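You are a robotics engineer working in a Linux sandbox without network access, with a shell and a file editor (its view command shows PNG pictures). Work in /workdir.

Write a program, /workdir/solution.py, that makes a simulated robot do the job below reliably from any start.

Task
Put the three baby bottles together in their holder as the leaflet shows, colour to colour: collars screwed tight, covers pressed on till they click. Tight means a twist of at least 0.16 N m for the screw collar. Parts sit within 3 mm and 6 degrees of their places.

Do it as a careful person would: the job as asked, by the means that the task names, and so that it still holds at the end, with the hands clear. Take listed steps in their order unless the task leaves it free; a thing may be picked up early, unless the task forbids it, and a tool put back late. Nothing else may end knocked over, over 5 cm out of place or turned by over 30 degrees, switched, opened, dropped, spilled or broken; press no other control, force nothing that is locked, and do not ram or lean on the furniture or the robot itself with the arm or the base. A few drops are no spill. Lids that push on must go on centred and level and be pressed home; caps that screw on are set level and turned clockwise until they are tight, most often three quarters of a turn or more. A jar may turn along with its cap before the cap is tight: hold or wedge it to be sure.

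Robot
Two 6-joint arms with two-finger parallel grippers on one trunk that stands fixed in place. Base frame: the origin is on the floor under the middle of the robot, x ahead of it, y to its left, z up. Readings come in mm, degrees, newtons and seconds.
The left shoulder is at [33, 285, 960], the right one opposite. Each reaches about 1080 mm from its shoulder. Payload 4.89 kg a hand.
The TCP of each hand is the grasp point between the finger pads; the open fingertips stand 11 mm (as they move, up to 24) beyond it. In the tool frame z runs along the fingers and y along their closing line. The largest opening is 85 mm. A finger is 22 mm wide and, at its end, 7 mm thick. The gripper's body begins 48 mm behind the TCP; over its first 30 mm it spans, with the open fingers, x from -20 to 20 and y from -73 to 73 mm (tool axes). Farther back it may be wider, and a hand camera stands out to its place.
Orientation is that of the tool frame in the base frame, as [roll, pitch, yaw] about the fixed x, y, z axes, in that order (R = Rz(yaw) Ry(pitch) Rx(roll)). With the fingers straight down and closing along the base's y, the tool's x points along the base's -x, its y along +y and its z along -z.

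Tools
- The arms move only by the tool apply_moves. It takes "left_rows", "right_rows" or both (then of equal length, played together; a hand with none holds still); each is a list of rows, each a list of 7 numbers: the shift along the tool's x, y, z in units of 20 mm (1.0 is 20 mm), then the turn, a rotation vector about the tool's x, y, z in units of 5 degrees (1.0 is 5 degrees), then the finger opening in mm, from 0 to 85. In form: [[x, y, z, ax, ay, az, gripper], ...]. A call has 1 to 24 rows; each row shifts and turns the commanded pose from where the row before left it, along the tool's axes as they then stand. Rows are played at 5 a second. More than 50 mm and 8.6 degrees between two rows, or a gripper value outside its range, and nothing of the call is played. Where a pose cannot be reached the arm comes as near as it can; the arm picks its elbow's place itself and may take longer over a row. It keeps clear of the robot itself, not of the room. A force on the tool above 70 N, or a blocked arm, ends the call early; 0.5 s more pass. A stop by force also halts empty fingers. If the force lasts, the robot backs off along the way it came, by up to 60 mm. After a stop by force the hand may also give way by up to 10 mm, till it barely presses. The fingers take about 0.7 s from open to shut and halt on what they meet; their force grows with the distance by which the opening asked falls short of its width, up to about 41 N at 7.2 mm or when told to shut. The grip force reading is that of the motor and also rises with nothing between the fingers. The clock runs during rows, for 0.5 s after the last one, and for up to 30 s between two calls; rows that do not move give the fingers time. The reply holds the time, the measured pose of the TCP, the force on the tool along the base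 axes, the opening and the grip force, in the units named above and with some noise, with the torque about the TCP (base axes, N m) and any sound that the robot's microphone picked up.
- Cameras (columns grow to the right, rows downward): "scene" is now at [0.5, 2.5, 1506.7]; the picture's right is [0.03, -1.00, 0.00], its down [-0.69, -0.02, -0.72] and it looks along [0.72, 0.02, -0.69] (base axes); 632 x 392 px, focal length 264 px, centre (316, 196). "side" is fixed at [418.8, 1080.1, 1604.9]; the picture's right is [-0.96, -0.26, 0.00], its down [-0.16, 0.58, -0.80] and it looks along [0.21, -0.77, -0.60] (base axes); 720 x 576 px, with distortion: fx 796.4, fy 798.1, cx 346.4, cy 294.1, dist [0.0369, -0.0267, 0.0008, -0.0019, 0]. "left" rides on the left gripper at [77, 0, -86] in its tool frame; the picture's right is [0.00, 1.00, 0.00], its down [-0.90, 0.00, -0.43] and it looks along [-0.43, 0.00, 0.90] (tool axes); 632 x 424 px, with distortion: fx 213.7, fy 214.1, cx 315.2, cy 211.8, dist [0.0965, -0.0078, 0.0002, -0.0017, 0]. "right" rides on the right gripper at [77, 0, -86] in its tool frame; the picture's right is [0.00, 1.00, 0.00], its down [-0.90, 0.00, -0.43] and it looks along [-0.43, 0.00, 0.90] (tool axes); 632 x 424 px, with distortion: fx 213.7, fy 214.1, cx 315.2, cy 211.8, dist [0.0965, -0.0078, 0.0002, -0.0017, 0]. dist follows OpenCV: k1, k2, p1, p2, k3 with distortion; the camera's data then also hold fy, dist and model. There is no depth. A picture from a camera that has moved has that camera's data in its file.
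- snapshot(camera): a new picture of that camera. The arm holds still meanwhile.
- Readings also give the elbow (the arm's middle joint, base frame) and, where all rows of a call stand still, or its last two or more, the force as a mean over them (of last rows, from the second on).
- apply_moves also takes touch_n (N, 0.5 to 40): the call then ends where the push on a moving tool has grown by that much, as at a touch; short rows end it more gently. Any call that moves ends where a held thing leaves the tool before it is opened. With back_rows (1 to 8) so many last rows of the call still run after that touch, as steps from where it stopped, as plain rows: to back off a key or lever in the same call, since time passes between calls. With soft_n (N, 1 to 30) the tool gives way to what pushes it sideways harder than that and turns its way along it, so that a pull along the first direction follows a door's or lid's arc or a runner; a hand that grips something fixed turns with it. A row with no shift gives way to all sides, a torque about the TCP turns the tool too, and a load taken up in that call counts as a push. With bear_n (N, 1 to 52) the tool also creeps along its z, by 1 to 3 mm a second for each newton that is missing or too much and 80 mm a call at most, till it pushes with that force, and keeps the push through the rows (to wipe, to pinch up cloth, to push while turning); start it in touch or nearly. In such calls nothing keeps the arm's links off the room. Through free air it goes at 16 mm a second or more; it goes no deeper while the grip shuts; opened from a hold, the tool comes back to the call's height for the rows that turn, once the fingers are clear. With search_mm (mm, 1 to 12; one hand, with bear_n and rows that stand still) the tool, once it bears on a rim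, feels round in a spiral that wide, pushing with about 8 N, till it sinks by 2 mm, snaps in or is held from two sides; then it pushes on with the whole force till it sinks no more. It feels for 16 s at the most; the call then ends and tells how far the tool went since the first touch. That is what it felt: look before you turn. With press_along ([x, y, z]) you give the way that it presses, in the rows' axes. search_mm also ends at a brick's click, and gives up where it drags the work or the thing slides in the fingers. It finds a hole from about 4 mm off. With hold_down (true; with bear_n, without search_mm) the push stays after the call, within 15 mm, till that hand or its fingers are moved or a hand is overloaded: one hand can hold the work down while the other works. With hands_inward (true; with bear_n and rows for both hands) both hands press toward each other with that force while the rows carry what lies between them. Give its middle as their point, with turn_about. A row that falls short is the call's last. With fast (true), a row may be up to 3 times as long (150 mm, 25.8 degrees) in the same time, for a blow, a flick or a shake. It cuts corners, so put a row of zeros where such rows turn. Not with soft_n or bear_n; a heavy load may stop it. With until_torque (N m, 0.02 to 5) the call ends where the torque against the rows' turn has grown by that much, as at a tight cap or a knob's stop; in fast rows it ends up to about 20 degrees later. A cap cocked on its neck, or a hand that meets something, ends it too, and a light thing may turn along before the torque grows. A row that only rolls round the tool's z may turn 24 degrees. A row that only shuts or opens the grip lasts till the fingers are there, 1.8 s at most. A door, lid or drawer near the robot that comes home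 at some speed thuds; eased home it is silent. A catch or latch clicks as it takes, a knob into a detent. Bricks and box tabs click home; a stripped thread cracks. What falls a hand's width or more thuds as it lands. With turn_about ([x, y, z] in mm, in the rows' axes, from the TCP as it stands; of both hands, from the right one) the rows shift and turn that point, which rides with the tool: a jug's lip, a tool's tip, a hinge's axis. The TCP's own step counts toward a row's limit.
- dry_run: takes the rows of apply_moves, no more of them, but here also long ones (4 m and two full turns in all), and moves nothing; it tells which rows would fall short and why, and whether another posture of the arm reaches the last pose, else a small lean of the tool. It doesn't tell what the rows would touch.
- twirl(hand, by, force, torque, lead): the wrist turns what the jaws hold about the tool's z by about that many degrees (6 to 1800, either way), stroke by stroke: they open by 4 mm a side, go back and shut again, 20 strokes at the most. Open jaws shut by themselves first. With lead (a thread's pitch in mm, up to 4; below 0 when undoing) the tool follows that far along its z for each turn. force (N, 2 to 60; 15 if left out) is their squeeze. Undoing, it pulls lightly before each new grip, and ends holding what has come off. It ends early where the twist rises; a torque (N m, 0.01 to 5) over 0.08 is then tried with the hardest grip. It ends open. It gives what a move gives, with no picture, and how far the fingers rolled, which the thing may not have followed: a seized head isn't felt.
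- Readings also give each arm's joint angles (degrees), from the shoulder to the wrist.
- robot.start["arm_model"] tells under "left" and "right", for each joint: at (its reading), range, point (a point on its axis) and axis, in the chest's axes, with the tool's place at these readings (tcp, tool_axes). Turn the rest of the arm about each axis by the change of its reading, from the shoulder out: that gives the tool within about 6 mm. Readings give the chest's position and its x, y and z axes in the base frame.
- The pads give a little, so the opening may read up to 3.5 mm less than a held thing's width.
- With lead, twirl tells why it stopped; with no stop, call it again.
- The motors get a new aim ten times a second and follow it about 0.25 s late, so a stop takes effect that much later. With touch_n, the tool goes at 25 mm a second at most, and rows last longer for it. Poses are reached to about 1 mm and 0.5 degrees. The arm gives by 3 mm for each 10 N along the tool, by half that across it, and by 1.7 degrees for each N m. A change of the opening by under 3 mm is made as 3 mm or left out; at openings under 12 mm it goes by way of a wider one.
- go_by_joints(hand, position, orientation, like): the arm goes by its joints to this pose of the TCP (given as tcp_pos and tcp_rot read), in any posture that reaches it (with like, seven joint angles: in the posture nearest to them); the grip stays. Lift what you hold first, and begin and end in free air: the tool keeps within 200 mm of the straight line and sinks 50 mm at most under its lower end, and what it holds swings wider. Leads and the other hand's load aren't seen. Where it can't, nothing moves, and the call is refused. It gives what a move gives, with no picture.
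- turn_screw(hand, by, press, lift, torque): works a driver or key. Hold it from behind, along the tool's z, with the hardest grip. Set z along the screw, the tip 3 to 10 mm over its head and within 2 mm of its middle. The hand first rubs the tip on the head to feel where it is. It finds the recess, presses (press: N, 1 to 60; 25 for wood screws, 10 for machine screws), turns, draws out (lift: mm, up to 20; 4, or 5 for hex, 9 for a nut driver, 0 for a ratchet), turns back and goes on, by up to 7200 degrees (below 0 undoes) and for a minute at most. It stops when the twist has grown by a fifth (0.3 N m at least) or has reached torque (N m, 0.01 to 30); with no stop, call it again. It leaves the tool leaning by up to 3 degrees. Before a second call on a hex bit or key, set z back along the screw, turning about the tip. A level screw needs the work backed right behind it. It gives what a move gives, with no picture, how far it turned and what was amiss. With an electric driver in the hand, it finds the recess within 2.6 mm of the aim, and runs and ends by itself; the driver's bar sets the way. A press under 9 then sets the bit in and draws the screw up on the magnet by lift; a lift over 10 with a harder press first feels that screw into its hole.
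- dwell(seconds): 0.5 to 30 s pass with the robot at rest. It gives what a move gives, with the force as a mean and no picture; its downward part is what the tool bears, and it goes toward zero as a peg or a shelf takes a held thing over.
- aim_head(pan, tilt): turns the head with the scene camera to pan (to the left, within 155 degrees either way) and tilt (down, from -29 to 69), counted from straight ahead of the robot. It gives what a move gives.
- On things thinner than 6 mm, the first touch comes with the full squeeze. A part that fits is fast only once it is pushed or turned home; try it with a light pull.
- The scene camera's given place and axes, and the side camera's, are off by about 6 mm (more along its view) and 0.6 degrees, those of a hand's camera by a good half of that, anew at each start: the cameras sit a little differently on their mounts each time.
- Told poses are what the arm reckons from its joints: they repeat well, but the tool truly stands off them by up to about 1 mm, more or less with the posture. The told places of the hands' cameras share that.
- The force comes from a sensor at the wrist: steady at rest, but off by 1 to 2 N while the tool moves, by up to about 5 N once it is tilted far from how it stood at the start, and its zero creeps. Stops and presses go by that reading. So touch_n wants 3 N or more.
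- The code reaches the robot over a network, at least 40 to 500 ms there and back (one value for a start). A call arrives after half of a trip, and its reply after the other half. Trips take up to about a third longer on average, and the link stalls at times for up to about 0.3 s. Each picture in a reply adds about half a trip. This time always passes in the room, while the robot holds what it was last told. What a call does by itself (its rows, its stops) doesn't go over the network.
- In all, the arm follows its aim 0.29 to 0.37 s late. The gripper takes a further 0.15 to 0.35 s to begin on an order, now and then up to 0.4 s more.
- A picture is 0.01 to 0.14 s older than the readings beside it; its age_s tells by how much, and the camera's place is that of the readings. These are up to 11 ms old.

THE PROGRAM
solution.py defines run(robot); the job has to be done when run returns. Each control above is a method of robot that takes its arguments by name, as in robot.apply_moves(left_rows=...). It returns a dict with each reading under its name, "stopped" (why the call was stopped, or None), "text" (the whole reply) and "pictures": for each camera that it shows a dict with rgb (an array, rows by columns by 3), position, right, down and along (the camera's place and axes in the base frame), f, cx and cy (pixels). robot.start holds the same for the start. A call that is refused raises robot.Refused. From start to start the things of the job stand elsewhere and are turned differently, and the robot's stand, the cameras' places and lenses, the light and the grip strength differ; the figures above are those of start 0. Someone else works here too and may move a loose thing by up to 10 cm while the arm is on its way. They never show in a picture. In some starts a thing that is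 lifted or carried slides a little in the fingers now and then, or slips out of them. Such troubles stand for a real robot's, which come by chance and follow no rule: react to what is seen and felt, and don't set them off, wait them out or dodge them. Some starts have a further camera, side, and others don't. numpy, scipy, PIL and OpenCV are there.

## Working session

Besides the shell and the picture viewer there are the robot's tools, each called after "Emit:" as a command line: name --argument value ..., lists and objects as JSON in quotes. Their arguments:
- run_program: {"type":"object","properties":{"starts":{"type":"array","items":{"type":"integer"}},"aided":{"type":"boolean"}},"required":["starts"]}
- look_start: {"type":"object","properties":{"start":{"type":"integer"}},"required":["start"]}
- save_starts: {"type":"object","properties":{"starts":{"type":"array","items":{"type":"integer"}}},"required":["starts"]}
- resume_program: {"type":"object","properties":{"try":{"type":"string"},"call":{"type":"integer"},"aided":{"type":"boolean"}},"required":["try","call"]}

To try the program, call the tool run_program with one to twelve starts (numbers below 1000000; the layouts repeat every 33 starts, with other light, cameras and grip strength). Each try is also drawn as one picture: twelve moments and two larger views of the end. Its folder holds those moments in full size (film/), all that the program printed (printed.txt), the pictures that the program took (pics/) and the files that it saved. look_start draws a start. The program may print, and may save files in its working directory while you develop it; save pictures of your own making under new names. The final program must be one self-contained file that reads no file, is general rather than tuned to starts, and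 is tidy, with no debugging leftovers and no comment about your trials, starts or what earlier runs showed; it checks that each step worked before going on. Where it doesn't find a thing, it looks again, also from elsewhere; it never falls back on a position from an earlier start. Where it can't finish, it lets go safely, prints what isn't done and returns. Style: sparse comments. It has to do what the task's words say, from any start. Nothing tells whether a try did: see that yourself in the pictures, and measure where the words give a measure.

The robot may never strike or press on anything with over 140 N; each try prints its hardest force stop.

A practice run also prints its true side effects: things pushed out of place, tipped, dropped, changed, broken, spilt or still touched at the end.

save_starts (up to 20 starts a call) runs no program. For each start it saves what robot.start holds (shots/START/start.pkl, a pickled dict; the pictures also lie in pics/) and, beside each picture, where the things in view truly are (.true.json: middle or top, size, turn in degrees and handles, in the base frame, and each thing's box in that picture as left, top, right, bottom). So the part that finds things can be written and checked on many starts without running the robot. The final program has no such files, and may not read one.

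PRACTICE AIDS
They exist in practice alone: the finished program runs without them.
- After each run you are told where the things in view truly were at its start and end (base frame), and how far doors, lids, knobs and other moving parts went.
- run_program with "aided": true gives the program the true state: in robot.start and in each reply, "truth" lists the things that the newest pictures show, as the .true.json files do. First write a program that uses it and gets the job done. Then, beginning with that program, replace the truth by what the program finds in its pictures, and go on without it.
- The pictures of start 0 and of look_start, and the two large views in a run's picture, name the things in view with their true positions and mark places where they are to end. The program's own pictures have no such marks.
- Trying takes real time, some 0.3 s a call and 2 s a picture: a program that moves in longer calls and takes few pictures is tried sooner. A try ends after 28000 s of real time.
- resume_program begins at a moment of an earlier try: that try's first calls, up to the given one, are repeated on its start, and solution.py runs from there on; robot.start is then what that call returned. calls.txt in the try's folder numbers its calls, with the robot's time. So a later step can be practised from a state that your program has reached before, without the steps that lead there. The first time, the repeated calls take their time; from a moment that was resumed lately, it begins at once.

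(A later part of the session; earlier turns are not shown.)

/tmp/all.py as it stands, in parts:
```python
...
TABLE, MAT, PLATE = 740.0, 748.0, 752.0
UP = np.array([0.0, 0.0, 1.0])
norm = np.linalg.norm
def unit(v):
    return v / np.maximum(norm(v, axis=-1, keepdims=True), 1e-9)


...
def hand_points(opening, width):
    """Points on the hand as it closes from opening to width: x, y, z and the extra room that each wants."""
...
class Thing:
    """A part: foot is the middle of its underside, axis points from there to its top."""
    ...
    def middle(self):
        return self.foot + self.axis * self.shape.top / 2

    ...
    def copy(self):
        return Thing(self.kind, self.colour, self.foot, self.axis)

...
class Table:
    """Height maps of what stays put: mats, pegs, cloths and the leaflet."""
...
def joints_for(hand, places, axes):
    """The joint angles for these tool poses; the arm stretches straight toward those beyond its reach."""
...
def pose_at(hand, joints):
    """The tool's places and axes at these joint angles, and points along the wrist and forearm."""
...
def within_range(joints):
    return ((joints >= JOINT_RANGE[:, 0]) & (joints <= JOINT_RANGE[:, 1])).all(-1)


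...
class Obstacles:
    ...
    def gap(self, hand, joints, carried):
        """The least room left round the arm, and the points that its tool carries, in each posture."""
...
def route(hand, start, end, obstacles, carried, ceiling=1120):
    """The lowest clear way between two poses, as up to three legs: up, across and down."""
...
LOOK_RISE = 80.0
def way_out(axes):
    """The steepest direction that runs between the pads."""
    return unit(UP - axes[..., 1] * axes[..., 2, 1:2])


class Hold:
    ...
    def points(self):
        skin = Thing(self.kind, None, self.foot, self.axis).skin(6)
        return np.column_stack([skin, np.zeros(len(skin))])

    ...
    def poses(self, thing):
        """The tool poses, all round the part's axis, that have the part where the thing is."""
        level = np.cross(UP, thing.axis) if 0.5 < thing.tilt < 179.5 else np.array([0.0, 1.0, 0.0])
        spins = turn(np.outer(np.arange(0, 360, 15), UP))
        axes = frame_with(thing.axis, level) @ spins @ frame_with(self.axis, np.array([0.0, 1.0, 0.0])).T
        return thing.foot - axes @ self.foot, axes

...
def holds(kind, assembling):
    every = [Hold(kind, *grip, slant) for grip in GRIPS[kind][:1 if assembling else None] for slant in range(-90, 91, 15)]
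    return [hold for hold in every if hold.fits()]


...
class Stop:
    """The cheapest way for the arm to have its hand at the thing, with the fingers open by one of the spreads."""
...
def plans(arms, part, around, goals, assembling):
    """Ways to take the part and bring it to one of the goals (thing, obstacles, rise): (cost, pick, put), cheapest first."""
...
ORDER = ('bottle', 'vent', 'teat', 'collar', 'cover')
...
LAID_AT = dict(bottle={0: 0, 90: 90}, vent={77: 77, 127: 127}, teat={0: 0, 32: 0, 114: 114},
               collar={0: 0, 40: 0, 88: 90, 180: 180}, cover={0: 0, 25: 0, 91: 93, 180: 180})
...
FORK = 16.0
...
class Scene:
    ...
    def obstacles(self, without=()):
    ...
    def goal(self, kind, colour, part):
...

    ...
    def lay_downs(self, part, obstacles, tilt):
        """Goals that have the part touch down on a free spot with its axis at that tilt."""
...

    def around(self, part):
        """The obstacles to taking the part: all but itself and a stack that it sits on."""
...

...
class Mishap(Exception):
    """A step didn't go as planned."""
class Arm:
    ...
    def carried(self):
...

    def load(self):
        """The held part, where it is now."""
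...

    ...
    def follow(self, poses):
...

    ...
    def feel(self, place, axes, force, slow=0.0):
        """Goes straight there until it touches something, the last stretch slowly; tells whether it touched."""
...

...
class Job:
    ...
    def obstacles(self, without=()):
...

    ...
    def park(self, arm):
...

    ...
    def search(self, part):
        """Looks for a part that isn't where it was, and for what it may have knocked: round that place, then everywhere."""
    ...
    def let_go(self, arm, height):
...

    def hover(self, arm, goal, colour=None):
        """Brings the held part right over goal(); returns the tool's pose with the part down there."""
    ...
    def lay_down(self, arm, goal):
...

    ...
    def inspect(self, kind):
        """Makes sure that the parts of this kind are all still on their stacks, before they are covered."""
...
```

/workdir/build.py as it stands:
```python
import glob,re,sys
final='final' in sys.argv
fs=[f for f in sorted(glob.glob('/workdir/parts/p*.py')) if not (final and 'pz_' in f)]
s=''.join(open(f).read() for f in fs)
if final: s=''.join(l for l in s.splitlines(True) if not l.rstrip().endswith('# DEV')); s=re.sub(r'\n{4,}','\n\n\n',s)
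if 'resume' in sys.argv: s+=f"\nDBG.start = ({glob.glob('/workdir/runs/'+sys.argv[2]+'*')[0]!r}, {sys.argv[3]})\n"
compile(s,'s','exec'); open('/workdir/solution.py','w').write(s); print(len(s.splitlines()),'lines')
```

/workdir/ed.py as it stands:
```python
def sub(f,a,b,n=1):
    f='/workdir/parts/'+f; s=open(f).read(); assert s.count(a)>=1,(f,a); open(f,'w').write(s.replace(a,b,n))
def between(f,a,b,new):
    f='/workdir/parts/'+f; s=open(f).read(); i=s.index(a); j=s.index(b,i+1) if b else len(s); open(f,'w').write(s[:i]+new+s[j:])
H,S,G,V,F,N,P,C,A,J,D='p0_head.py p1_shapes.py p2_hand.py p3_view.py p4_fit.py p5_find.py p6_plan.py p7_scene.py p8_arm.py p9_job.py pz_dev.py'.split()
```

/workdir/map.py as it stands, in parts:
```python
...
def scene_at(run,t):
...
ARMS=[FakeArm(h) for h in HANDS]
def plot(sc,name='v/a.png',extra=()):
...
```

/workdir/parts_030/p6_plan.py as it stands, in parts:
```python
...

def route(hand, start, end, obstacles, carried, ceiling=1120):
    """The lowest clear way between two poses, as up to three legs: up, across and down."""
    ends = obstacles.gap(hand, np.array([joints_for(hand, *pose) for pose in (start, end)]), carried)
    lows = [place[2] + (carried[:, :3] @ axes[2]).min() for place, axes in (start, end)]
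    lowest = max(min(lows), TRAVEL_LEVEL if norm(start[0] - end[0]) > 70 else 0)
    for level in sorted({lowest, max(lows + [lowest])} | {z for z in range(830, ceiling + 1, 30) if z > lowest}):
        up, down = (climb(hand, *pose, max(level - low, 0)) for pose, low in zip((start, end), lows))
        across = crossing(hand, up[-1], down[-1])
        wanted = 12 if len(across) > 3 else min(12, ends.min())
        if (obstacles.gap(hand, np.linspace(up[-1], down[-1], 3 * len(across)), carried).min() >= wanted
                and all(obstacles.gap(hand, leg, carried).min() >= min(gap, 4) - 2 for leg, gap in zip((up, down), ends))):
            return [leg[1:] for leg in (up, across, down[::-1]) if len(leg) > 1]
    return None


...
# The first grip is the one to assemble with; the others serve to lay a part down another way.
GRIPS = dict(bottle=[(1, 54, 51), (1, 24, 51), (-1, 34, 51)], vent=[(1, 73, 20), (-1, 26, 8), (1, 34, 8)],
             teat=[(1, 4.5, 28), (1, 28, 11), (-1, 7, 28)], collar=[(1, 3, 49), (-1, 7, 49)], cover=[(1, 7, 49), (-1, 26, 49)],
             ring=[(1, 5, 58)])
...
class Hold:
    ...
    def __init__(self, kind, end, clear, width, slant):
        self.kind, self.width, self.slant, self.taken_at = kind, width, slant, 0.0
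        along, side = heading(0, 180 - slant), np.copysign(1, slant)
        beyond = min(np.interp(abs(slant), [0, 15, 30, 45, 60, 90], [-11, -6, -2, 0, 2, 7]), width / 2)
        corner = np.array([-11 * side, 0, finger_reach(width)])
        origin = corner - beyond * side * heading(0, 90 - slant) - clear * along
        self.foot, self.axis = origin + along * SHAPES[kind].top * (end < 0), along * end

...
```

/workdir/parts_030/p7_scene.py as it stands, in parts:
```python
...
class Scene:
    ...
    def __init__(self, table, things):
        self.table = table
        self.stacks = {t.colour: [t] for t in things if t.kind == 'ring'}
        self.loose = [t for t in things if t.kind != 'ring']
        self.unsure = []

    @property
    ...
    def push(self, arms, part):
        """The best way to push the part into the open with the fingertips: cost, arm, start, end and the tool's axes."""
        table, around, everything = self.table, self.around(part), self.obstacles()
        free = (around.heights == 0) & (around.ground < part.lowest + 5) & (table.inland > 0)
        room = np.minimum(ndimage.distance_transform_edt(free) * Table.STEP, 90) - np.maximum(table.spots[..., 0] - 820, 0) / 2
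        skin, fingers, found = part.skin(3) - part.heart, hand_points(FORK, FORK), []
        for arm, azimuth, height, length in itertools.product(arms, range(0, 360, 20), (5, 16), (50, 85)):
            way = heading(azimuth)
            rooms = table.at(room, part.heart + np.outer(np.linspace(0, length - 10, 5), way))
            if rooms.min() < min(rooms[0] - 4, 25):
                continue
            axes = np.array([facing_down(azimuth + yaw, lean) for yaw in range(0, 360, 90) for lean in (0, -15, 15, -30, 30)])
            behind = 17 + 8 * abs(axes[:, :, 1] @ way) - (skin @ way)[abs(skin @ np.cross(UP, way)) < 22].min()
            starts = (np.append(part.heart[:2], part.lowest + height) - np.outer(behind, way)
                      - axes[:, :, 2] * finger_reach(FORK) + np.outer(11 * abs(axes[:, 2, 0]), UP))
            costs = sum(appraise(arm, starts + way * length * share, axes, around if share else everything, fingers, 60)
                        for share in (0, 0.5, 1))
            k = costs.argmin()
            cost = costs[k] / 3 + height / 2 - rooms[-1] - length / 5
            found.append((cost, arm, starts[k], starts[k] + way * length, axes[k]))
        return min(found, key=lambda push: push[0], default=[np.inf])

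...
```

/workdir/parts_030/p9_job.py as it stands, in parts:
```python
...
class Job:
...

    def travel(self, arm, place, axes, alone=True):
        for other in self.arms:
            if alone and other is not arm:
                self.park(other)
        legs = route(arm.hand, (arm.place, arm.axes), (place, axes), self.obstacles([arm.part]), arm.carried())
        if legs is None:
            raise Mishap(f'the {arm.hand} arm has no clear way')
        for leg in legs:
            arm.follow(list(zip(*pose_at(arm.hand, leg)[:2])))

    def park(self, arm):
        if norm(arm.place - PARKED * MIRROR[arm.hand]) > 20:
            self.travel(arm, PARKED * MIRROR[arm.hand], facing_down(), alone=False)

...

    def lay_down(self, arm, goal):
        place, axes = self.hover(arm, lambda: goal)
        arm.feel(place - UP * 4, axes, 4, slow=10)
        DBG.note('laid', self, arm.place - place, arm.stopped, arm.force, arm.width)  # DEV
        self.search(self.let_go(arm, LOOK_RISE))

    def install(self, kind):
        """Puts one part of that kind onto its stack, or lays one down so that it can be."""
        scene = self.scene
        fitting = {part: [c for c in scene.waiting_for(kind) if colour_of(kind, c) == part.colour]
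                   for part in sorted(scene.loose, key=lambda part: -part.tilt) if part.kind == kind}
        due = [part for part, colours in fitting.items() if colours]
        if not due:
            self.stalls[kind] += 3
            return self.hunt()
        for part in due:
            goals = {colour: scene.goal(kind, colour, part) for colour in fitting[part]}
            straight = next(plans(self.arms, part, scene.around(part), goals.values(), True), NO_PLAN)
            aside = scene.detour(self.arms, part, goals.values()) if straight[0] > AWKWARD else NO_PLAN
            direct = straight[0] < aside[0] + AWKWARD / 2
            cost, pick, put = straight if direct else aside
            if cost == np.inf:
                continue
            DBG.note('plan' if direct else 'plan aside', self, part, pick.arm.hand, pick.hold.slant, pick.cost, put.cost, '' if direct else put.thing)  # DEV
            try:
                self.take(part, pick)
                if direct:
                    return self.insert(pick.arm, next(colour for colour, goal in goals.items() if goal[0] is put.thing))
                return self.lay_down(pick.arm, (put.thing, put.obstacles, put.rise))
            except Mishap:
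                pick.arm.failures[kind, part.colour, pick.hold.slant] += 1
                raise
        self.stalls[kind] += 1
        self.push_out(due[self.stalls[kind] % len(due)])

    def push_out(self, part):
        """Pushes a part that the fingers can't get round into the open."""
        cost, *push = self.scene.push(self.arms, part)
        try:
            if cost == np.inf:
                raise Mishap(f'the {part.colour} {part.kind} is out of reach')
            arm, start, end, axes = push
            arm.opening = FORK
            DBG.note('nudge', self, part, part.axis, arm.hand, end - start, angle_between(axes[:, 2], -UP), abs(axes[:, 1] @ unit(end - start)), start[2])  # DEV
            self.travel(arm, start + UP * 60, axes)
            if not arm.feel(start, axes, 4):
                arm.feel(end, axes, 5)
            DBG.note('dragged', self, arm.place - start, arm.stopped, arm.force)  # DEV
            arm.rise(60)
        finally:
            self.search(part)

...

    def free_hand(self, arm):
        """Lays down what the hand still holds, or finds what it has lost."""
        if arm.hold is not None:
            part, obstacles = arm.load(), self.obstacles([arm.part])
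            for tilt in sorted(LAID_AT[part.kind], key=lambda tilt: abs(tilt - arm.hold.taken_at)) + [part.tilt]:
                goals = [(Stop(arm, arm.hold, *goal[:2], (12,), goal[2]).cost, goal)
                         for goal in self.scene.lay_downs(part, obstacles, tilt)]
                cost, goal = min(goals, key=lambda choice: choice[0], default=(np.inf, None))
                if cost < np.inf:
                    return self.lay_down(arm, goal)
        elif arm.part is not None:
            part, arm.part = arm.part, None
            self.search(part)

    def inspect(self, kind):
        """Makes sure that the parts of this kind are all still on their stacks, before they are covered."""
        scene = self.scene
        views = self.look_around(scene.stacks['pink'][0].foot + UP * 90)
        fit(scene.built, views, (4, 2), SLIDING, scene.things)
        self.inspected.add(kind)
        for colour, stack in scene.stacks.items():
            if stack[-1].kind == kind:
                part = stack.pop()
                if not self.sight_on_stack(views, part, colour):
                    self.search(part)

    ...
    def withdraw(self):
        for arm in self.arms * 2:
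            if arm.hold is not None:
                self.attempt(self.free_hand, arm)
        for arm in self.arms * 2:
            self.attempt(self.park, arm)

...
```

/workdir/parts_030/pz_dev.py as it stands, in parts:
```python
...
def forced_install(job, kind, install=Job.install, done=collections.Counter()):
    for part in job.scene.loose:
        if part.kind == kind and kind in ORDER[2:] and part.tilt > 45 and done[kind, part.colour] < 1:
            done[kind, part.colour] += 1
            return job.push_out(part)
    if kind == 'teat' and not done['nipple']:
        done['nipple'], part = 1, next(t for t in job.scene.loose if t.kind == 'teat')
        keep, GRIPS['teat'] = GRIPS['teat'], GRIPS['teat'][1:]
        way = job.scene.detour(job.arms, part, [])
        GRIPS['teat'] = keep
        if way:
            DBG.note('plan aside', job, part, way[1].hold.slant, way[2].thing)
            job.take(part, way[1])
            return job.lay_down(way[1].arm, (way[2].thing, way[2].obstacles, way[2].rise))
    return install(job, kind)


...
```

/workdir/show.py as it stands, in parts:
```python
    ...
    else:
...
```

View /workdir/runs/030_start21/film.png

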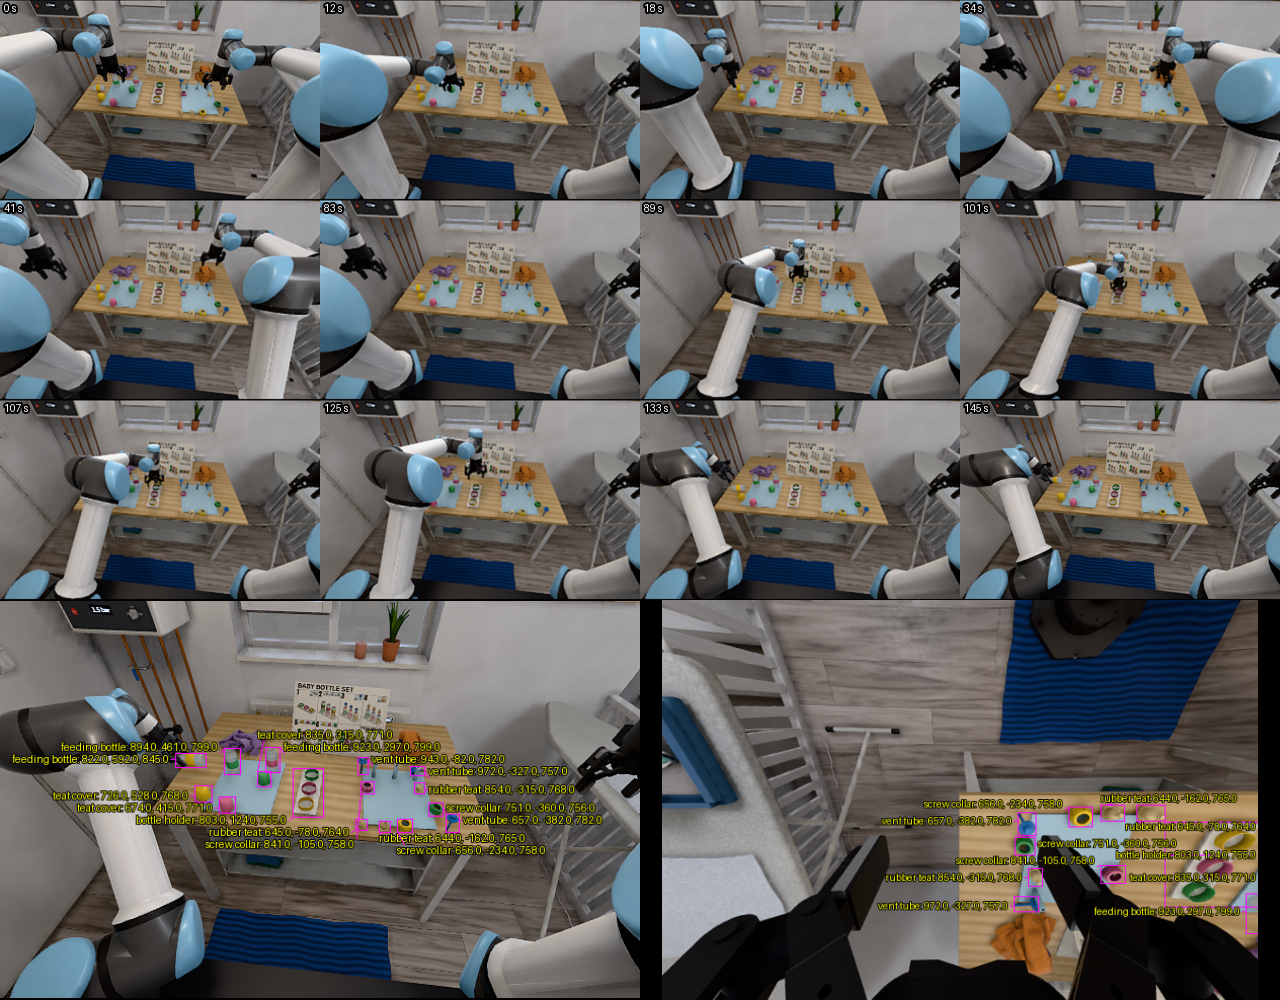

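```bash
cd /workdir; ls runs/030_start21 runs/030_start21/pics | head -60; tail -12 runs/030_start21/calls.txt | cut -c1-220; sort runs/030_start21/printed.txt | uniq -c | cut -c1-150; head -3 runs/030_start21/printed.txt
```

```text
runs/030_start21:
calls.txt
film
film.png
pics
printed.txt
solution.py

runs/030_start21/pics:
000_left.json
000_left.png
000_right.json
000_right.png
000_scene.json
000_scene.png
000_side.json
000_side.png
004_left.json
004_left.png
006_left.json
006_left.png
009_left.json
009_left.png
011_left.json
011_left.png
014_left.json
014_left.png
016_left.json
016_left.png
020_right.json
020_right.png
023_right.json
023_right.png
025_right.json
025_right.png
028_right.json
028_right.png
030_right.json
030_right.png
033_right.json
033_right.png
039_left.json
039_left.png
055_left.json
055_left.png
057_left.json
057_left.png
060_left.json
060_left.png
062_left.json
062_left.png
066_left.json
066_left.png
44 120.7 s snapshot
45 124.6 s apply_moves
46 124.9 s snapshot
47 127.6 s apply_moves
48 127.8 s snapshot
49 132.8 s apply_moves
50 134.1 s apply_moves
51 134.4 s snapshot
52 135.9 s apply_moves
53 139.8 s apply_moves
54 142.2 s apply_moves
55 144.5 s apply_moves
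      1 Not done: no bottle on the green place; no vent on the green place; no teat on the green place; no collar on the green place; no cover on the 
    154 Note: the left arm has no clear way.
Note: the left arm has no clear way.
Note: the left arm has no clear way.
Note: the left arm has no clear way.
```

```bash
cd /workdir; python build.py
```

```text
2106 lines
```

Emit:
run_program --starts '[21]' --aided true

```text
start 21: the program ran to its end; ended at 1096 s after 486 calls; force stops 0; side effects: none; picture: runs/031_start21/film.png
truly, at the start (base frame, mm): bottle holder middle [837.0, 96.0, 755.0], turned 179.0 degrees; feeding bottle middle [894.0, 461.0, 799.0], turned 139.0 degrees; vent tube middle [943.0, -82.0, 782.0], turned 155.0 degrees; rubber teat middle [645.0, -78.0, 764.0], turned -89.0 degrees; feeding bottle middle [923.0, 297.0, 799.0], turned -42.0 degrees; vent tube middle [972.0, -327.0, 757.0], turned -145.0 degrees; rubber teat middle [644.0, -162.0, 765.0], turned 69.0 degrees; feeding bottle middle [822.0, 592.0, 766.0], turned -172.0 degrees; vent tube middle [657.0, -382.0, 782.0], turned -40.0 degrees; rubber teat middle [854.0, -315.0, 768.0], turned -104.0 degrees; screw collar middle [751.0, -360.0, 756.0], turned 41.0 degrees; teat cover middle [835.0, 315.0, 771.0], turned -83.0 degrees; screw collar middle [841.0, -105.0, 758.0], turned -73.0 degrees; teat cover middle [674.0, 415.0, 771.0], turned -160.0 degrees; screw collar middle [656.0, -234.0, 758.0], turned -5.0 degrees; teat cover middle [726.0, 528.0, 768.0], turned 105.0 degrees
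truly, at the end (base frame, mm): bottle holder middle [803.0, 122.0, 755.0], turned 180.0 degrees; feeding bottle middle [889.0, 121.0, 803.0], turned 108.0 degrees; vent tube middle [804.0, 122.0, 828.0], turned 169.0 degrees; rubber teat middle [803.0, 122.0, 876.0], turned -76.0 degrees; feeding bottle middle [803.0, 122.0, 803.0], turned -27.0 degrees; vent tube middle [967.0, -317.0, 757.0], turned -144.0 degrees; rubber teat middle [718.0, 122.0, 876.0], turned 145.0 degrees; feeding bottle middle [717.0, 122.0, 803.0], turned -110.0 degrees; vent tube middle [718.0, 122.0, 828.0], turned -55.0 degrees; rubber teat middle [854.0, -315.0, 768.0], turned -104.0 degrees; screw collar middle [751.0, -360.0, 756.0], turned 41.0 degrees; teat cover middle [835.0, 315.0, 771.0], turned -83.0 degrees; screw collar middle [803.0, 122.0, 854.0], turned -178.0 degrees; teat cover middle [803.0, 122.0, 880.0], turned -160.0 degrees; screw collar middle [717.0, 122.0, 854.0], turned -109.0 degrees; teat cover middle [717.0, 122.0, 880.0], turned 29.0 degrees
Not done: no vent on the green place; no teat on the green place; no collar on the green place; no cover on the green place.
```

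```bash
cd /workdir; python sm.py 031 40; grep -v " stack \|CHECK" runs/031_start21/trace.txt | cut -c1-190 | awk '$1>40 && $1<200' | head -50
```

```text
== 031_start21 1096.0 c486 END real 584.21 cpu 87.74
   47.5 c26 drag [-33.7  28.3   0. ] left 0.80 
   338.8 c153 nudge <blue vent [ 972.9 -328.   758.1] t70 s0.67> [-0.54  0.77  0.34] right [-38.3  32.1   0. ] 30.00 1.00 78 
   352.7 c157 dragged [-38.1  31.9   1.2] None [ 0.6 -0.6  3.1] 
   372.8 c167 search 1 [<blue vent [ 968.6 -324.3  757.4] t71 s0.75>] 
   372.8 c167 nudge <blue vent [ 968.6 -324.3  757.4] t71 s0.75> [-0.55  0.76  0.33] right [-38.3  32.1   0. ] 30.00 1.00 78 
   388.1 c171 dragged [-38.7  31.4   0.7] None [ 1.1 -1.4  2.8] 
   411.5 c182 search 1 [<blue vent [ 968.2 -322.5  757.7] t70 s0.79>] 
   411.5 c182 nudge <blue vent [ 968.2 -322.5  757.7] t70 s0.79> [-0.57  0.75  0.34] right [-38.3  32.1   0. ] 30.00 1.00 78 
   425.9 c186 dragged [-38.3  31.4   0.8] None [ 0.3 -0.5  2.2] 
   449.3 c197 search 1 [<blue vent [ 967.9 -320.9  758. ] t70 s0.78>] 
   449.3 c197 nudge <blue vent [ 967.9 -320.9  758. ] t70 s0.78> [-0.58  0.74  0.34] right [-38.3  32.1   0. ] 15.00 0.00 78 
   465.9 c201 dragged [-38.4  31.2   0.1] None [ 0.  -0.2  0.2] 
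   485.8 c211 search 1 [<blue vent [ 967.9 -321.1  757.8] t70 s0.76>] 
   485.8 c211 nudge <blue vent [ 967.9 -321.1  757.8] t70 s0.76> [-0.58  0.74  0.34] right [-38.3  32.1   0. ] 30.00 1.00 78 
   500.1 c215 dragged [-38.4  32.3   0.5] None [ 0.9 -0.3  2. ] 
   523.6 c226 search 1 [<blue vent [ 967.7 -318.7  757.6] t70 s0.80>] 
   523.6 c226 nudge <blue vent [ 967.7 -318.7  757.6] t70 s0.80> [-0.6   0.72  0.34] right [-38.3  32.1   0. ] 15.00 0.00 78 
   540.2 c230 dragged [-38.3  31.7  -0.4] None [-0.2  0.3  1. ] 
   560.1 c240 search 1 [<blue vent [ 967.7 -318.9  757.4] t70 s0.78>] 
   560.1 c240 nudge <blue vent [ 967.7 -318.9  757.4] t70 s0.78> [-0.6   0.73  0.34] right [-38.3  32.1   0. ] 15.00 0.00 78 
   576.7 c244 dragged [-38.5  32.1  -0.1] None [-0.5  0.6  0.4] 
   596.0 c254 search 1 [<blue vent [ 967.7 -318.3  757.7] t70 s0.77>] 
   596.0 c254 nudge <blue vent [ 967.7 -318.3  757.7] t70 s0.77> [-0.6   0.72  0.33] right [-38.3  32.1   0. ] 15.00 0.00 78 
   612.5 c258 dragged [-37.9  32.3  -0. ] None [0.3 0.3 0.5] 
   631.7 c268 search 1 [<blue vent [ 967.5 -317.5  757.5] t70 s0.77>] 
   631.7 c268 nudge <blue vent [ 967.5 -317.5  757.5] t70 s0.77> [-0.61  0.72  0.34] right [-38.3  32.1   0. ] 15.00 0.00 78 
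   648.3 c272 dragged [-38.1  32.4   0.3] None [0.3 0.3 0.7] 
   668.3 c282 search 1 [<blue vent [ 967.6 -317.6  757.4] t71 s0.76>] 
  47.5 c26 survey 18 [[ -1.7   1.  -12.1  -0.1  -0.4   0. ] [-2.   1.2  5.1  0.2  0.  -0.1]]
  47.5 c26 drag [-33.7  28.3   0. ] left 0.80
  90.1 c30    p12 holder pink ring s0.60/162 d [-0.8 -0.   0. ] a0.0 
  95.8 c32 at part [ 0.31  0.23 -0.67] None
  98.0 c33 gripped 57.50 [0.1 0.6 1. ]
 124.6 c46 plan <yellow bottle [822.5 591.2 765.8] t90 s0.76> left -60 2.86 9.38 
 131.2 c49    p17 target yellow bottle s0.77/119 d [-0.1  0.7 -0.2] a0.2 err [ 0.5 -0.1 -0.4] tilt 91/90
 139.5 c53 at part [-0.14 -0.75 -0.2 ] None
 141.9 c54 gripped 48.70 [-1.5 -0.9  4. ]
 151.6 c59    p18 hold yellow bottle s0.58/146 d [ 0.3  0.  -0.1] a0.4 err [-0.4  0.6  0.8] tilt 0/1
 151.6 c59    p18 holder yellow ring s0.73/179 d [-0.  -0.4  0.1] a0.0 
 161.6 c64 lowered [ 0.72 -0.45  0.59] stop15 touch [-0.4 -2.1  0.2] 48.70
 169.6 c69    p19 holder yellow ring s0.42/62 d [-0.4 -1.  -0.1] a0.0 
 169.6 c69    p19 placed yellow bottle s0.67/86 d [ 0.7  0.4 -0.8] a0.8 err [-0.4  0.6 -0.8] tilt 1/0
 169.6 c69    p19 holder yellow bottle s0.65/90 d [ 0.5 -0.4 -0.1] a0.0 err [-0.6 -0.2 -0.1] tilt 0/0
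 169.6 c69 plan <pink bottle [923.9 295.7 799. ] t0 s0.72> left 0 2.05 0.44 
 173.1 c71    p20 target pink bottle s0.58/128 d [-1.   0.6 -0. ] a0.0 err [-0.1 -0.7  0. ] tilt 0/0
 181.4 c75 at part [0.23 0.61 0.31] None
 183.8 c76 gripped 49.10 [0.  0.4 3.3]
 191.5 c81    p21 hold pink bottle s0.65/146 d [-0.2  0.5  0.2] a0.1 err [-0.9 -0.5  0.1] tilt 0/1
 191.5 c81    p21 holder pink ring s0.62/89 d [ 0.3 -0.5  0.1] a0.0 
```

```bash
cd /workdir; cat > t_21.py <<'E'
from map import *
sc,L,P=scene_at('031_start21',153)
t=[t for t in sc.loose if t.kind=='vent'][0]; print(t.middle,t.axis,t.heart)
plot(sc)
ar=sc.around(t)
for arm in ARMS:
  for hold in holds('vent',False):
    places,axes=hold.poses(t)
    j=joints_for(arm.hand,places,axes); ab=joints_for(arm.hand,places+way_out(axes)*LOOK_RISE,axes)
    lean=np.degrees(np.arccos(np.clip(-axes[:,2,2],-1,1)))
    ok=(lean<80)&(abs(axes[:,2,1])<.52)
    r=within_range(j)&ok; r2=r&within_range(ab)
    if r.any():
        g=ar.gap(arm.hand,j[r],hand_points(hold.width+9,hold.width))
        print(arm.hand,hold.width,hold.foot.round(),hold.slant,ok.sum(),r.sum(),r2.sum(),g.round(), r2[r]*1)
E
python t_21.py; python show.py 031_start21 10:none
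```

```text
[ 972.87 -327.98  758.09] [-0.54  0.77  0.34] [ 958.81 -307.96  766.9 ]
right 20 [84.  0. 17.] -90 5 2 2 [-6. -6.] [1 1]
right 20 [83.  0. 39.] -75 5 3 2 [-6. -6. -6.] [0 1 1]
right 20 [75.  0. 59.] -60 5 3 3 [-6. -6. -6.] [1 1 1]
right 20 [63.  0. 76.] -45 5 4 3 [-6. -6. -6. -6.] [1 0 1 1]
right 20 [46.  0. 89.] -30 5 5 4 [ -6. -10. -10.  -6.  -6.] [1 1 0 1 1]
right 20 [24.  0. 96.] -15 5 5 5 [-10. -10. -10.  -6. -10.] [1 1 1 1 1]
right 20 [-0.  0. 97.] 0 10 9 9 [ -94.  -94. -147. -169. -166. -169. -147.  -94.  -94.] [1 1 1 1 1 1 1 1 1]
right 20 [-24.   0.  96.] 15 5 5 5 [-26. -38. -32. -38. -26.] [1 1 1 1 1]
right 20 [-46.   0.  89.] 30 5 5 4 [ -6.  -6.  -6. -10. -10.] [1 1 1 1 0]
right 20 [-63.   0.  76.] 45 5 4 3 [-6. -6. -6. -6.] [1 1 1 0]
right 20 [-75.   0.  59.] 60 5 3 3 [-6. -6. -6.] [1 1 1]
right 20 [-83.   0.  39.] 75 5 3 2 [-6. -6. -6.] [1 1 0]
right 20 [-84.   0.  17.] 90 5 2 2 [-6. -6.] [1 1]
right 8 [-47.   0.  20.] -90 5 2 2 [-14.  -1.] [1 1]
right 8 [-44.   0.   6.] -75 5 1 1 [-31.] [1]
right 8 [44.  0.  6.] 75 5 1 1 [-31.] [1]
right 8 [47.  0. 20.] 90 5 2 2 [-14.  -1.] [1 1]
right 8 [45.  0. 20.] -90 5 2 2 [-17.  -4.] [1 1]
right 8 [45.  0. 29.] -75 5 2 2 [-17.  -4.] [1 1]
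right 8 [-45.   0.  29.] 75 5 2 2 [-17.  -4.] [1 1]
right 8 [-45.   0.  20.] 90 5 2 2 [-17.  -4.] [1 1]
```

View /workdir/v/a.png

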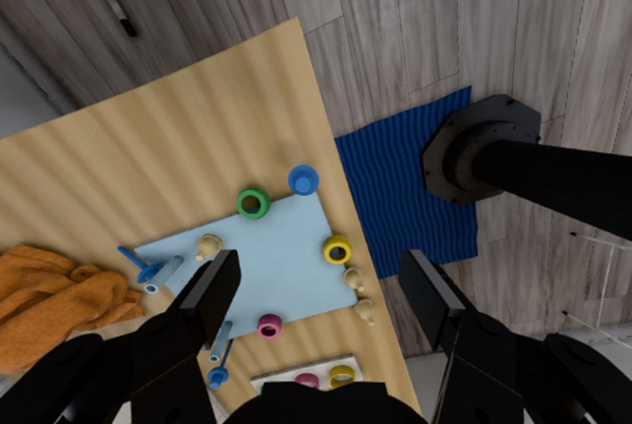

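```bash
cd /workdir; python -c "
from map import *
sc,L,P=scene_at('031_start21',153); plot(sc,'v/b.png')
print([(p.foot.round()) for p in sc.table.pegs]); print(len(P)); 
for i,p in enumerate(P[28:45]): print(i+28,round(p['t']),p['tcp'].round())
"; cat show.py
```

```text
[array([ 922., -307.,  748.]), array([ 922., -221.,  748.]), array([ 923., -135.,  748.])]
96
28 260 [ 757.  105. 1016.]
29 263 [ 786.   76. 1017.]
30 274 [ 657. -382.  917.]
31 292 [717. 120. 967.]
32 306 [719. 121. 977.]
33 310 [942. -83. 921.]
34 325 [804. 121. 968.]
35 339 [802. 120. 978.]
36 362 [ 957. -330.  959.]
37 366 [ 898. -359.  941.]
38 369 [ 871. -330.  936.]
39 373 [ 898. -269.  944.]
40 400 [ 894. -355.  941.]
41 404 [ 866. -294.  937.]
42 408 [ 925. -266.  953.]
43 412 [ 952. -294.  959.]
44 438 [ 894. -354.  941.]
import dev; from dev import *
# show.py run pic[:tag[:zoom]] ...
L,P=run_log(sys.argv[1]); ims=[]
for a in sys.argv[2:]:
    i,*r=a.split(':'); i=int(i); v=run_view(P,i); tag=r[0] if r else ''
    fits=[l for l in L if l[0]=='fit' and l[3]==i and (tag in ('','all') or l[2]==tag)]
    if tag in ('','all','none'):
        T=[Thing(*t) for l in fits if l[2] not in ('stack','hold') for t in l[4]] if tag!='none' else []
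        im=draw(v,T,1) if T else np.ascontiguousarray(v.pic['rgb'][:,:,::-1])
        if tag=='all': im[v.clear==0]=im[v.clear==0]//2+np.uint8([0,60,0])
        ims.append(cv2.resize(im,(632,424)))
    else:
        T=[Thing(*t) for t in fits[-1][4]]; pad=float(r[1]) if len(r)>1 else 1.3
        im=crop(v,T[-1],424,tag=='hold',pad,T); ims.append(cv2.copyMakeBorder(im,0,0,104,104,0))
sheet(ims,min(2,len(ims)))
```

View /workdir/v/b.png

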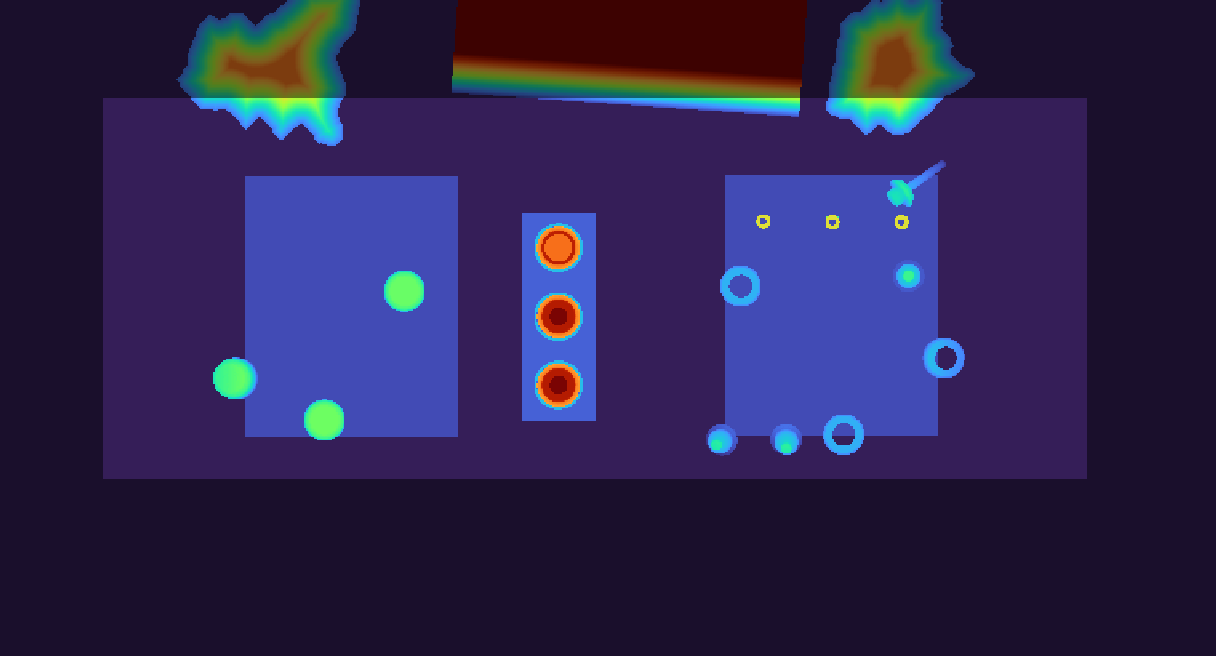

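```bash
cd /workdir; cat > t_21b.py <<'E'
from map import *
sc,L,P=scene_at('031_start21',46)
t=[t for t in sc.loose if t.kind=='bottle' and t.tilt>45][0]
goals=[sc.goal('bottle','yellow',t)]
rng=np.random.default_rng(0); f0=t.foot.copy()
for k in range(8):
    t.foot=f0+np.append(rng.normal(0,1.5,2),0)
    c,pick,put=next(plans(ARMS,t,sc.around(t),goals,True))
    loaded=np.vstack([hand_points(pick.hold.width, pick.hold.width), pick.hold.points()])
    g=pick.obstacles.gap('left',joints_for('left',pick.above,pick.axes)[None],loaded)
    sp=pose_at('left',joints_for('left',pick.above,pick.axes)[None])[2]
    print(round(c,1),pick.hold.slant,pick.above.round(),g,sp[...,1].max()+45)
E
python t_21b.py; python - <<'E'
import json
print(json.load(open('/workdir/runs/030_start21/pics/055_left.json')))
E
```

```text
21.1 60 [820. 614. 856.] [12.39] 853.791404355878
21.1 60 [820. 614. 856.] [12.01] 854.1695640178295
25.8 75 [819. 611. 859.] [14.] 803.2052917858731
25.8 75 [822. 612. 859.] [14.] 804.1927780497133
21.1 60 [818. 612. 856.] [13.94] 852.2408667566881
21.1 60 [818. 614. 856.] [12.29] 853.8902799524781
21.1 60 [816. 614. 856.] [12.88] 853.2943239052651
21.1 60 [818. 613. 856.] [13.35] 852.8227593572987
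{'position': [919.5, 165.2, 1039.0], 'right': [0.3433, -0.9393, 0.0015], 'down': [-0.8483, -0.3093, 0.4299], 'along': [-0.4033, -0.1488, -0.9029], 'f': 213.7, 'cx': 315.2, 'cy': 211.8, 'fy': 214.1, 'dist': [0.0965, -0.0078, 0.0002, -0.0017, 0], 'model': 'radial', 'age_s': 0.035}
```

```bash
cd /workdir; cat > /tmp/e2.py <<'E'
from ed import *
sub(P,"def route(hand, start, end, obstacles, carried, ceiling=1120):","def route(hand, start, end, obstacles, carried, ceiling=1120, room=12):")
sub(P,"wanted = 12 if len(across) > 3 else min(12, ends.min())","wanted = room if len(across) > 3 else min(room, ends.min())")
sub(P,"obstacles.gap(hand, leg, carried).min() >= min(gap, 4) - 2 for leg, gap in zip((up, down), ends))):",
      "obstacles.gap(hand, leg, carried).min() >= min(gap, room / 3) - 2\n                        for leg, gap in zip((up, down), ends))):")
sub(P,'''GRIPS = dict(bottle=[(1, 54, 51), (1, 24, 51), (-1, 34, 51)], vent=[(1, 73, 20), (-1, 26, 8), (1, 34, 8)],
''','''GRIPS = dict(bottle=[(1, 54, 51), (1, 24, 51), (-1, 34, 51)], vent=[(1, 73, 20), (-1, 26, 8), (1, 34, 8), (1, 14, 8)],
''')
sub(P,"[-11, -6, -2, 0, 2, 7]), width / 2)","[-11, -6, -2, 0, 2, 7]), width / 2 - 1)")
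between(J,'    def travel(','    def park(','''    def way_to(self, arm, place, axes):
        """A route with the usual room round it, or with less where the arm is hemmed in."""
        obstacles = self.obstacles([arm.part])
        for room in (12, 7, 2):
            legs = route(arm.hand, (arm.place, arm.axes), (place, axes), obstacles, arm.carried(), room=room)
            if legs is not None:
                return legs
        return None

    def travel(self, arm, place, axes, alone=True):
        for other in self.arms:
            if alone and other is not arm:
                self.park(other)
        legs = self.way_to(arm, place, axes)
        if legs is None:
            raise Mishap(f'the {arm.hand} arm has no clear way')
        for leg in legs:
            arm.follow(list(zip(*pose_at(arm.hand, leg)[:2])))

''')
between(J,'    def free_hand(','    def inspect(','''    def spare_place(self, arm):
        """Where the held part can be laid down, if possible the way that it lay before."""
        part, obstacles = arm.load(), self.obstacles([arm.part])
        for tilt in sorted(LAID_AT[part.kind], key=lambda tilt: abs(tilt - arm.hold.taken_at)) + [part.tilt]:
            puts = [Stop(arm, arm.hold, thing, obstacles, (12,), rise)
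                    for thing, _, rise in self.scene.lay_downs(part, obstacles, tilt)]
            for put in sorted(puts, key=lambda put: put.cost):
                if put.cost < np.inf and self.way_to(arm, put.above, put.axes) is not None:
                    return put
        return None

    def free_hand(self, arm):
        """Lays down what the hand still holds, at worst right where it is, or finds what it has lost."""
        if arm.hold is None:
            part, arm.part = arm.part, None
            return self.search(part)
        self.stalls[arm.hold] += 1
        put = self.spare_place(arm) if self.stalls[arm.hold] < 4 else None
        if put:
            return self.lay_down(arm, put)
        arm.feel(arm.place - UP * (arm.load().lowest - TABLE + 4), arm.axes, 4)
        self.search(self.let_go(arm, LOOK_RISE))

''')
sub(J,'''    def lay_down(self, arm, goal):
        place, axes = self.hover(arm, lambda: goal)
''','''    def lay_down(self, arm, put):
        place, axes = self.hover(arm, lambda: (put.thing, put.obstacles, put.rise))
''')
sub(J,"return self.lay_down(pick.arm, (put.thing, put.obstacles, put.rise))","return self.lay_down(pick.arm, put)")
sub(D,"job.lay_down(way[1].arm, (way[2].thing, way[2].obstacles, way[2].rise))","job.lay_down(way[1].arm, way[2])")
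sub(J,'''        for arm in self.arms * 2:
            if arm.hold is not None:''','''        for arm in self.arms * 4:
            if arm.hold is not None:''')
sub(J,'''            arm, start, end, axes = push
''','''            arm, start, end, axes = push
            self.scene.pushed.append((part.heart, unit(end - start)))
''')
sub(C,"        self.unsure = []\n","        self.unsure, self.pushed = [], []\n")
sub(C,'''        skin, fingers, found = part.skin(3) - part.heart, hand_points(FORK, FORK), []
''','''        skin, fingers, found = part.skin(3) - part.heart, hand_points(FORK, FORK), []
        if part.kind == 'vent':  # its stem would pass between or under the fingers
            skin = skin[skin @ part.axis > -7]
        in_vain = [way for heart, way in self.pushed if norm(heart - part.heart) < 20]
''')
sub(C,'''rooms[-1] - length / 5
''','''rooms[-1] - length / 5 + 40 * sum(way @ tried > 0.85 for tried in in_vain)
''')
E
PYTHONPATH=/workdir python /tmp/e2.py; python build.py; python t_21.py | tail -12; cat > t_zone.py <<'E'
import re,glob,numpy as np,json,pickle
from map import *
rows=[]
seen={}
for d in sorted(glob.glob('runs/0[23]*_start*/points.pkl')): seen[int(d.split('start')[1].split('/')[0])%33]=d
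for lay,d in sorted(seen.items()):
    sv=pickle.load(open(d,'rb')); ks=[k for k in sv if k!='table']
    if not ks: continue
    p=sv[min(ks)]; tab=Table.__new__(Table); tab.__dict__.update(sv['table'])
    m=tab.spots[tab.ground==MAT]; mid=np.median(m[:,1]); L=m[m[:,1]>m[:,1].mean()].mean(0); R=m[m[:,1]<m[:,1].mean()].mean(0)
    top=tab.spots[tab.inland>0]
    print(lay,L.round(),R.round(),p['stacks']['pink'][0][2][:2].round(),top.min(0),top.max(0))
    for t in p['loose']:
        t=Thing(*t); c=L if t.kind in('bottle','cover') else R
        rows.append((t.kind,*(t.middle[:2]-c),t.tilt))
for k in ORDER:
    a=np.array([r[1:] for r in rows if r[0]==k]); print(k,len(a),a.min(0).round(),a.max(0).round(),np.histogram(a[:,2],[0,5,30,60,100,150,181])[0])
E
python t_zone.py
```

```text
2129 lines
right 8 [45.  0. 21.] -90 5 2 2 [-13.  -0.] [1 1]
right 8 [45.  0. 30.] -75 5 2 2 [-13.  -0.] [1 1]
right 8 [-45.   0.  30.] 75 5 2 2 [-13.  -0.] [1 1]
right 8 [-45.   0.  21.] 90 5 2 2 [-13.  -0.] [1 1]
right 8 [25.  0. 21.] -90 5 2 2 [-34. -21.] [1 1]
right 8 [25.  0. 25.] -75 5 2 2 [-38. -25.] [1 1]
right 8 [24.  0. 30.] -60 5 3 3 [-25. -47. -38.] [1 1 1]
right 8 [21.  0. 34.] -45 5 4 3 [-39. -45. -60. -52.] [1 0 1 1]
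right 8 [-21.   0.  34.] 45 5 4 3 [-60. -52. -39. -45.] [1 1 1 0]
right 8 [-24.   0.  30.] 60 5 3 3 [-47. -38. -25.] [1 1 1]
right 8 [-25.   0.  25.] 75 5 2 2 [-38. -25.] [1 1]
right 8 [-25.   0.  21.] 90 5 2 2 [-34. -21.] [1 1]
0 [780. 320.] [ 768. -270.] [804.  71.] [ 556. -586.] [1050.  648.]
1 [664. 400.] [ 666. -220.] [728. 100.] [ 458. -536.] [1128.  694.]
2 [776. 380.] [ 770. -218.] [795.  68.] [ 552. -536.] [1086.  696.]
3 [646. 406.] [ 666. -220.] [690.  76.] [ 460. -538.] [1138.  692.]
4 [672. 318.] [ 670. -256.] [713.  31.] [ 458. -584.] [1138.  650.]
5 [672. 320.] [ 666. -270.] [694.  30.] [ 460. -582.] [1140.  646.]
6 [648. 428.] [ 664. -170.] [666. 182.] [ 456. -492.] [1114.  738.]
7 [770. 378.] [ 766. -218.] [776.  50.] [ 554. -536.] [1036.  696.]
8 [782. 412.] [ 768. -170.] [788. 122.] [ 556. -488.] [1016.  736.]
9 [668. 390.] [ 666. -218.] [666.  64.] [ 458. -536.] [1126.  696.]
10 [712. 308.] [ 716. -270.] [728.  19.] [ 508. -584.] [994. 644.]
11 [664. 284.] [ 668. -320.] [654. -24.] [ 460. -630.] [1140.  596.]
12 [666. 380.] [ 668. -220.] [728. 113.] [ 460. -536.] [1134.  692.]
13 [718. 332.] [ 716. -270.] [761.  55.] [ 508. -586.] [1004.  648.]
14 [722. 330.] [ 714. -270.] [700.  30.] [ 506. -582.] [1000.  644.]
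15 [774. 334.] [ 766. -272.] [710.  46.] [ 556. -586.] [1048.  644.]
16 [666. 268.] [ 666. -320.] [696.  36.] [ 458. -634.] [1140.  596.]
17 [714. 462.] [ 716. -170.] [757. 119.] [ 508. -488.] [988. 740.]
18 [766. 376.] [ 740. -186.] [791. 106.] [ 554. -538.] [1054.  694.]
19 [666. 330.] [ 666. -270.] [632.   2.] [ 456. -586.] [1148.  648.]
21 [816. 380.] [ 818. -220.] [802. 123.] [ 602. -538.] [1076.  690.]
bottle 63 [-160. -194.    0.] [227. 223.  91.] [50  0  0 13  0  0]
vent 63 [-182. -163.    0.] [217. 200. 128.] [25  0  0 37  1  0]
teat 63 [-185. -194.    0.] [188. 142.  26.] [51 12  0  0  0  0]
collar 63 [-187. -183.    0.] [178. 140.  16.] [37 26  0  0  0  0]
cover 63 [-184. -167.    0.] [180. 149.  17.] [49 14  0  0  0  0]
```

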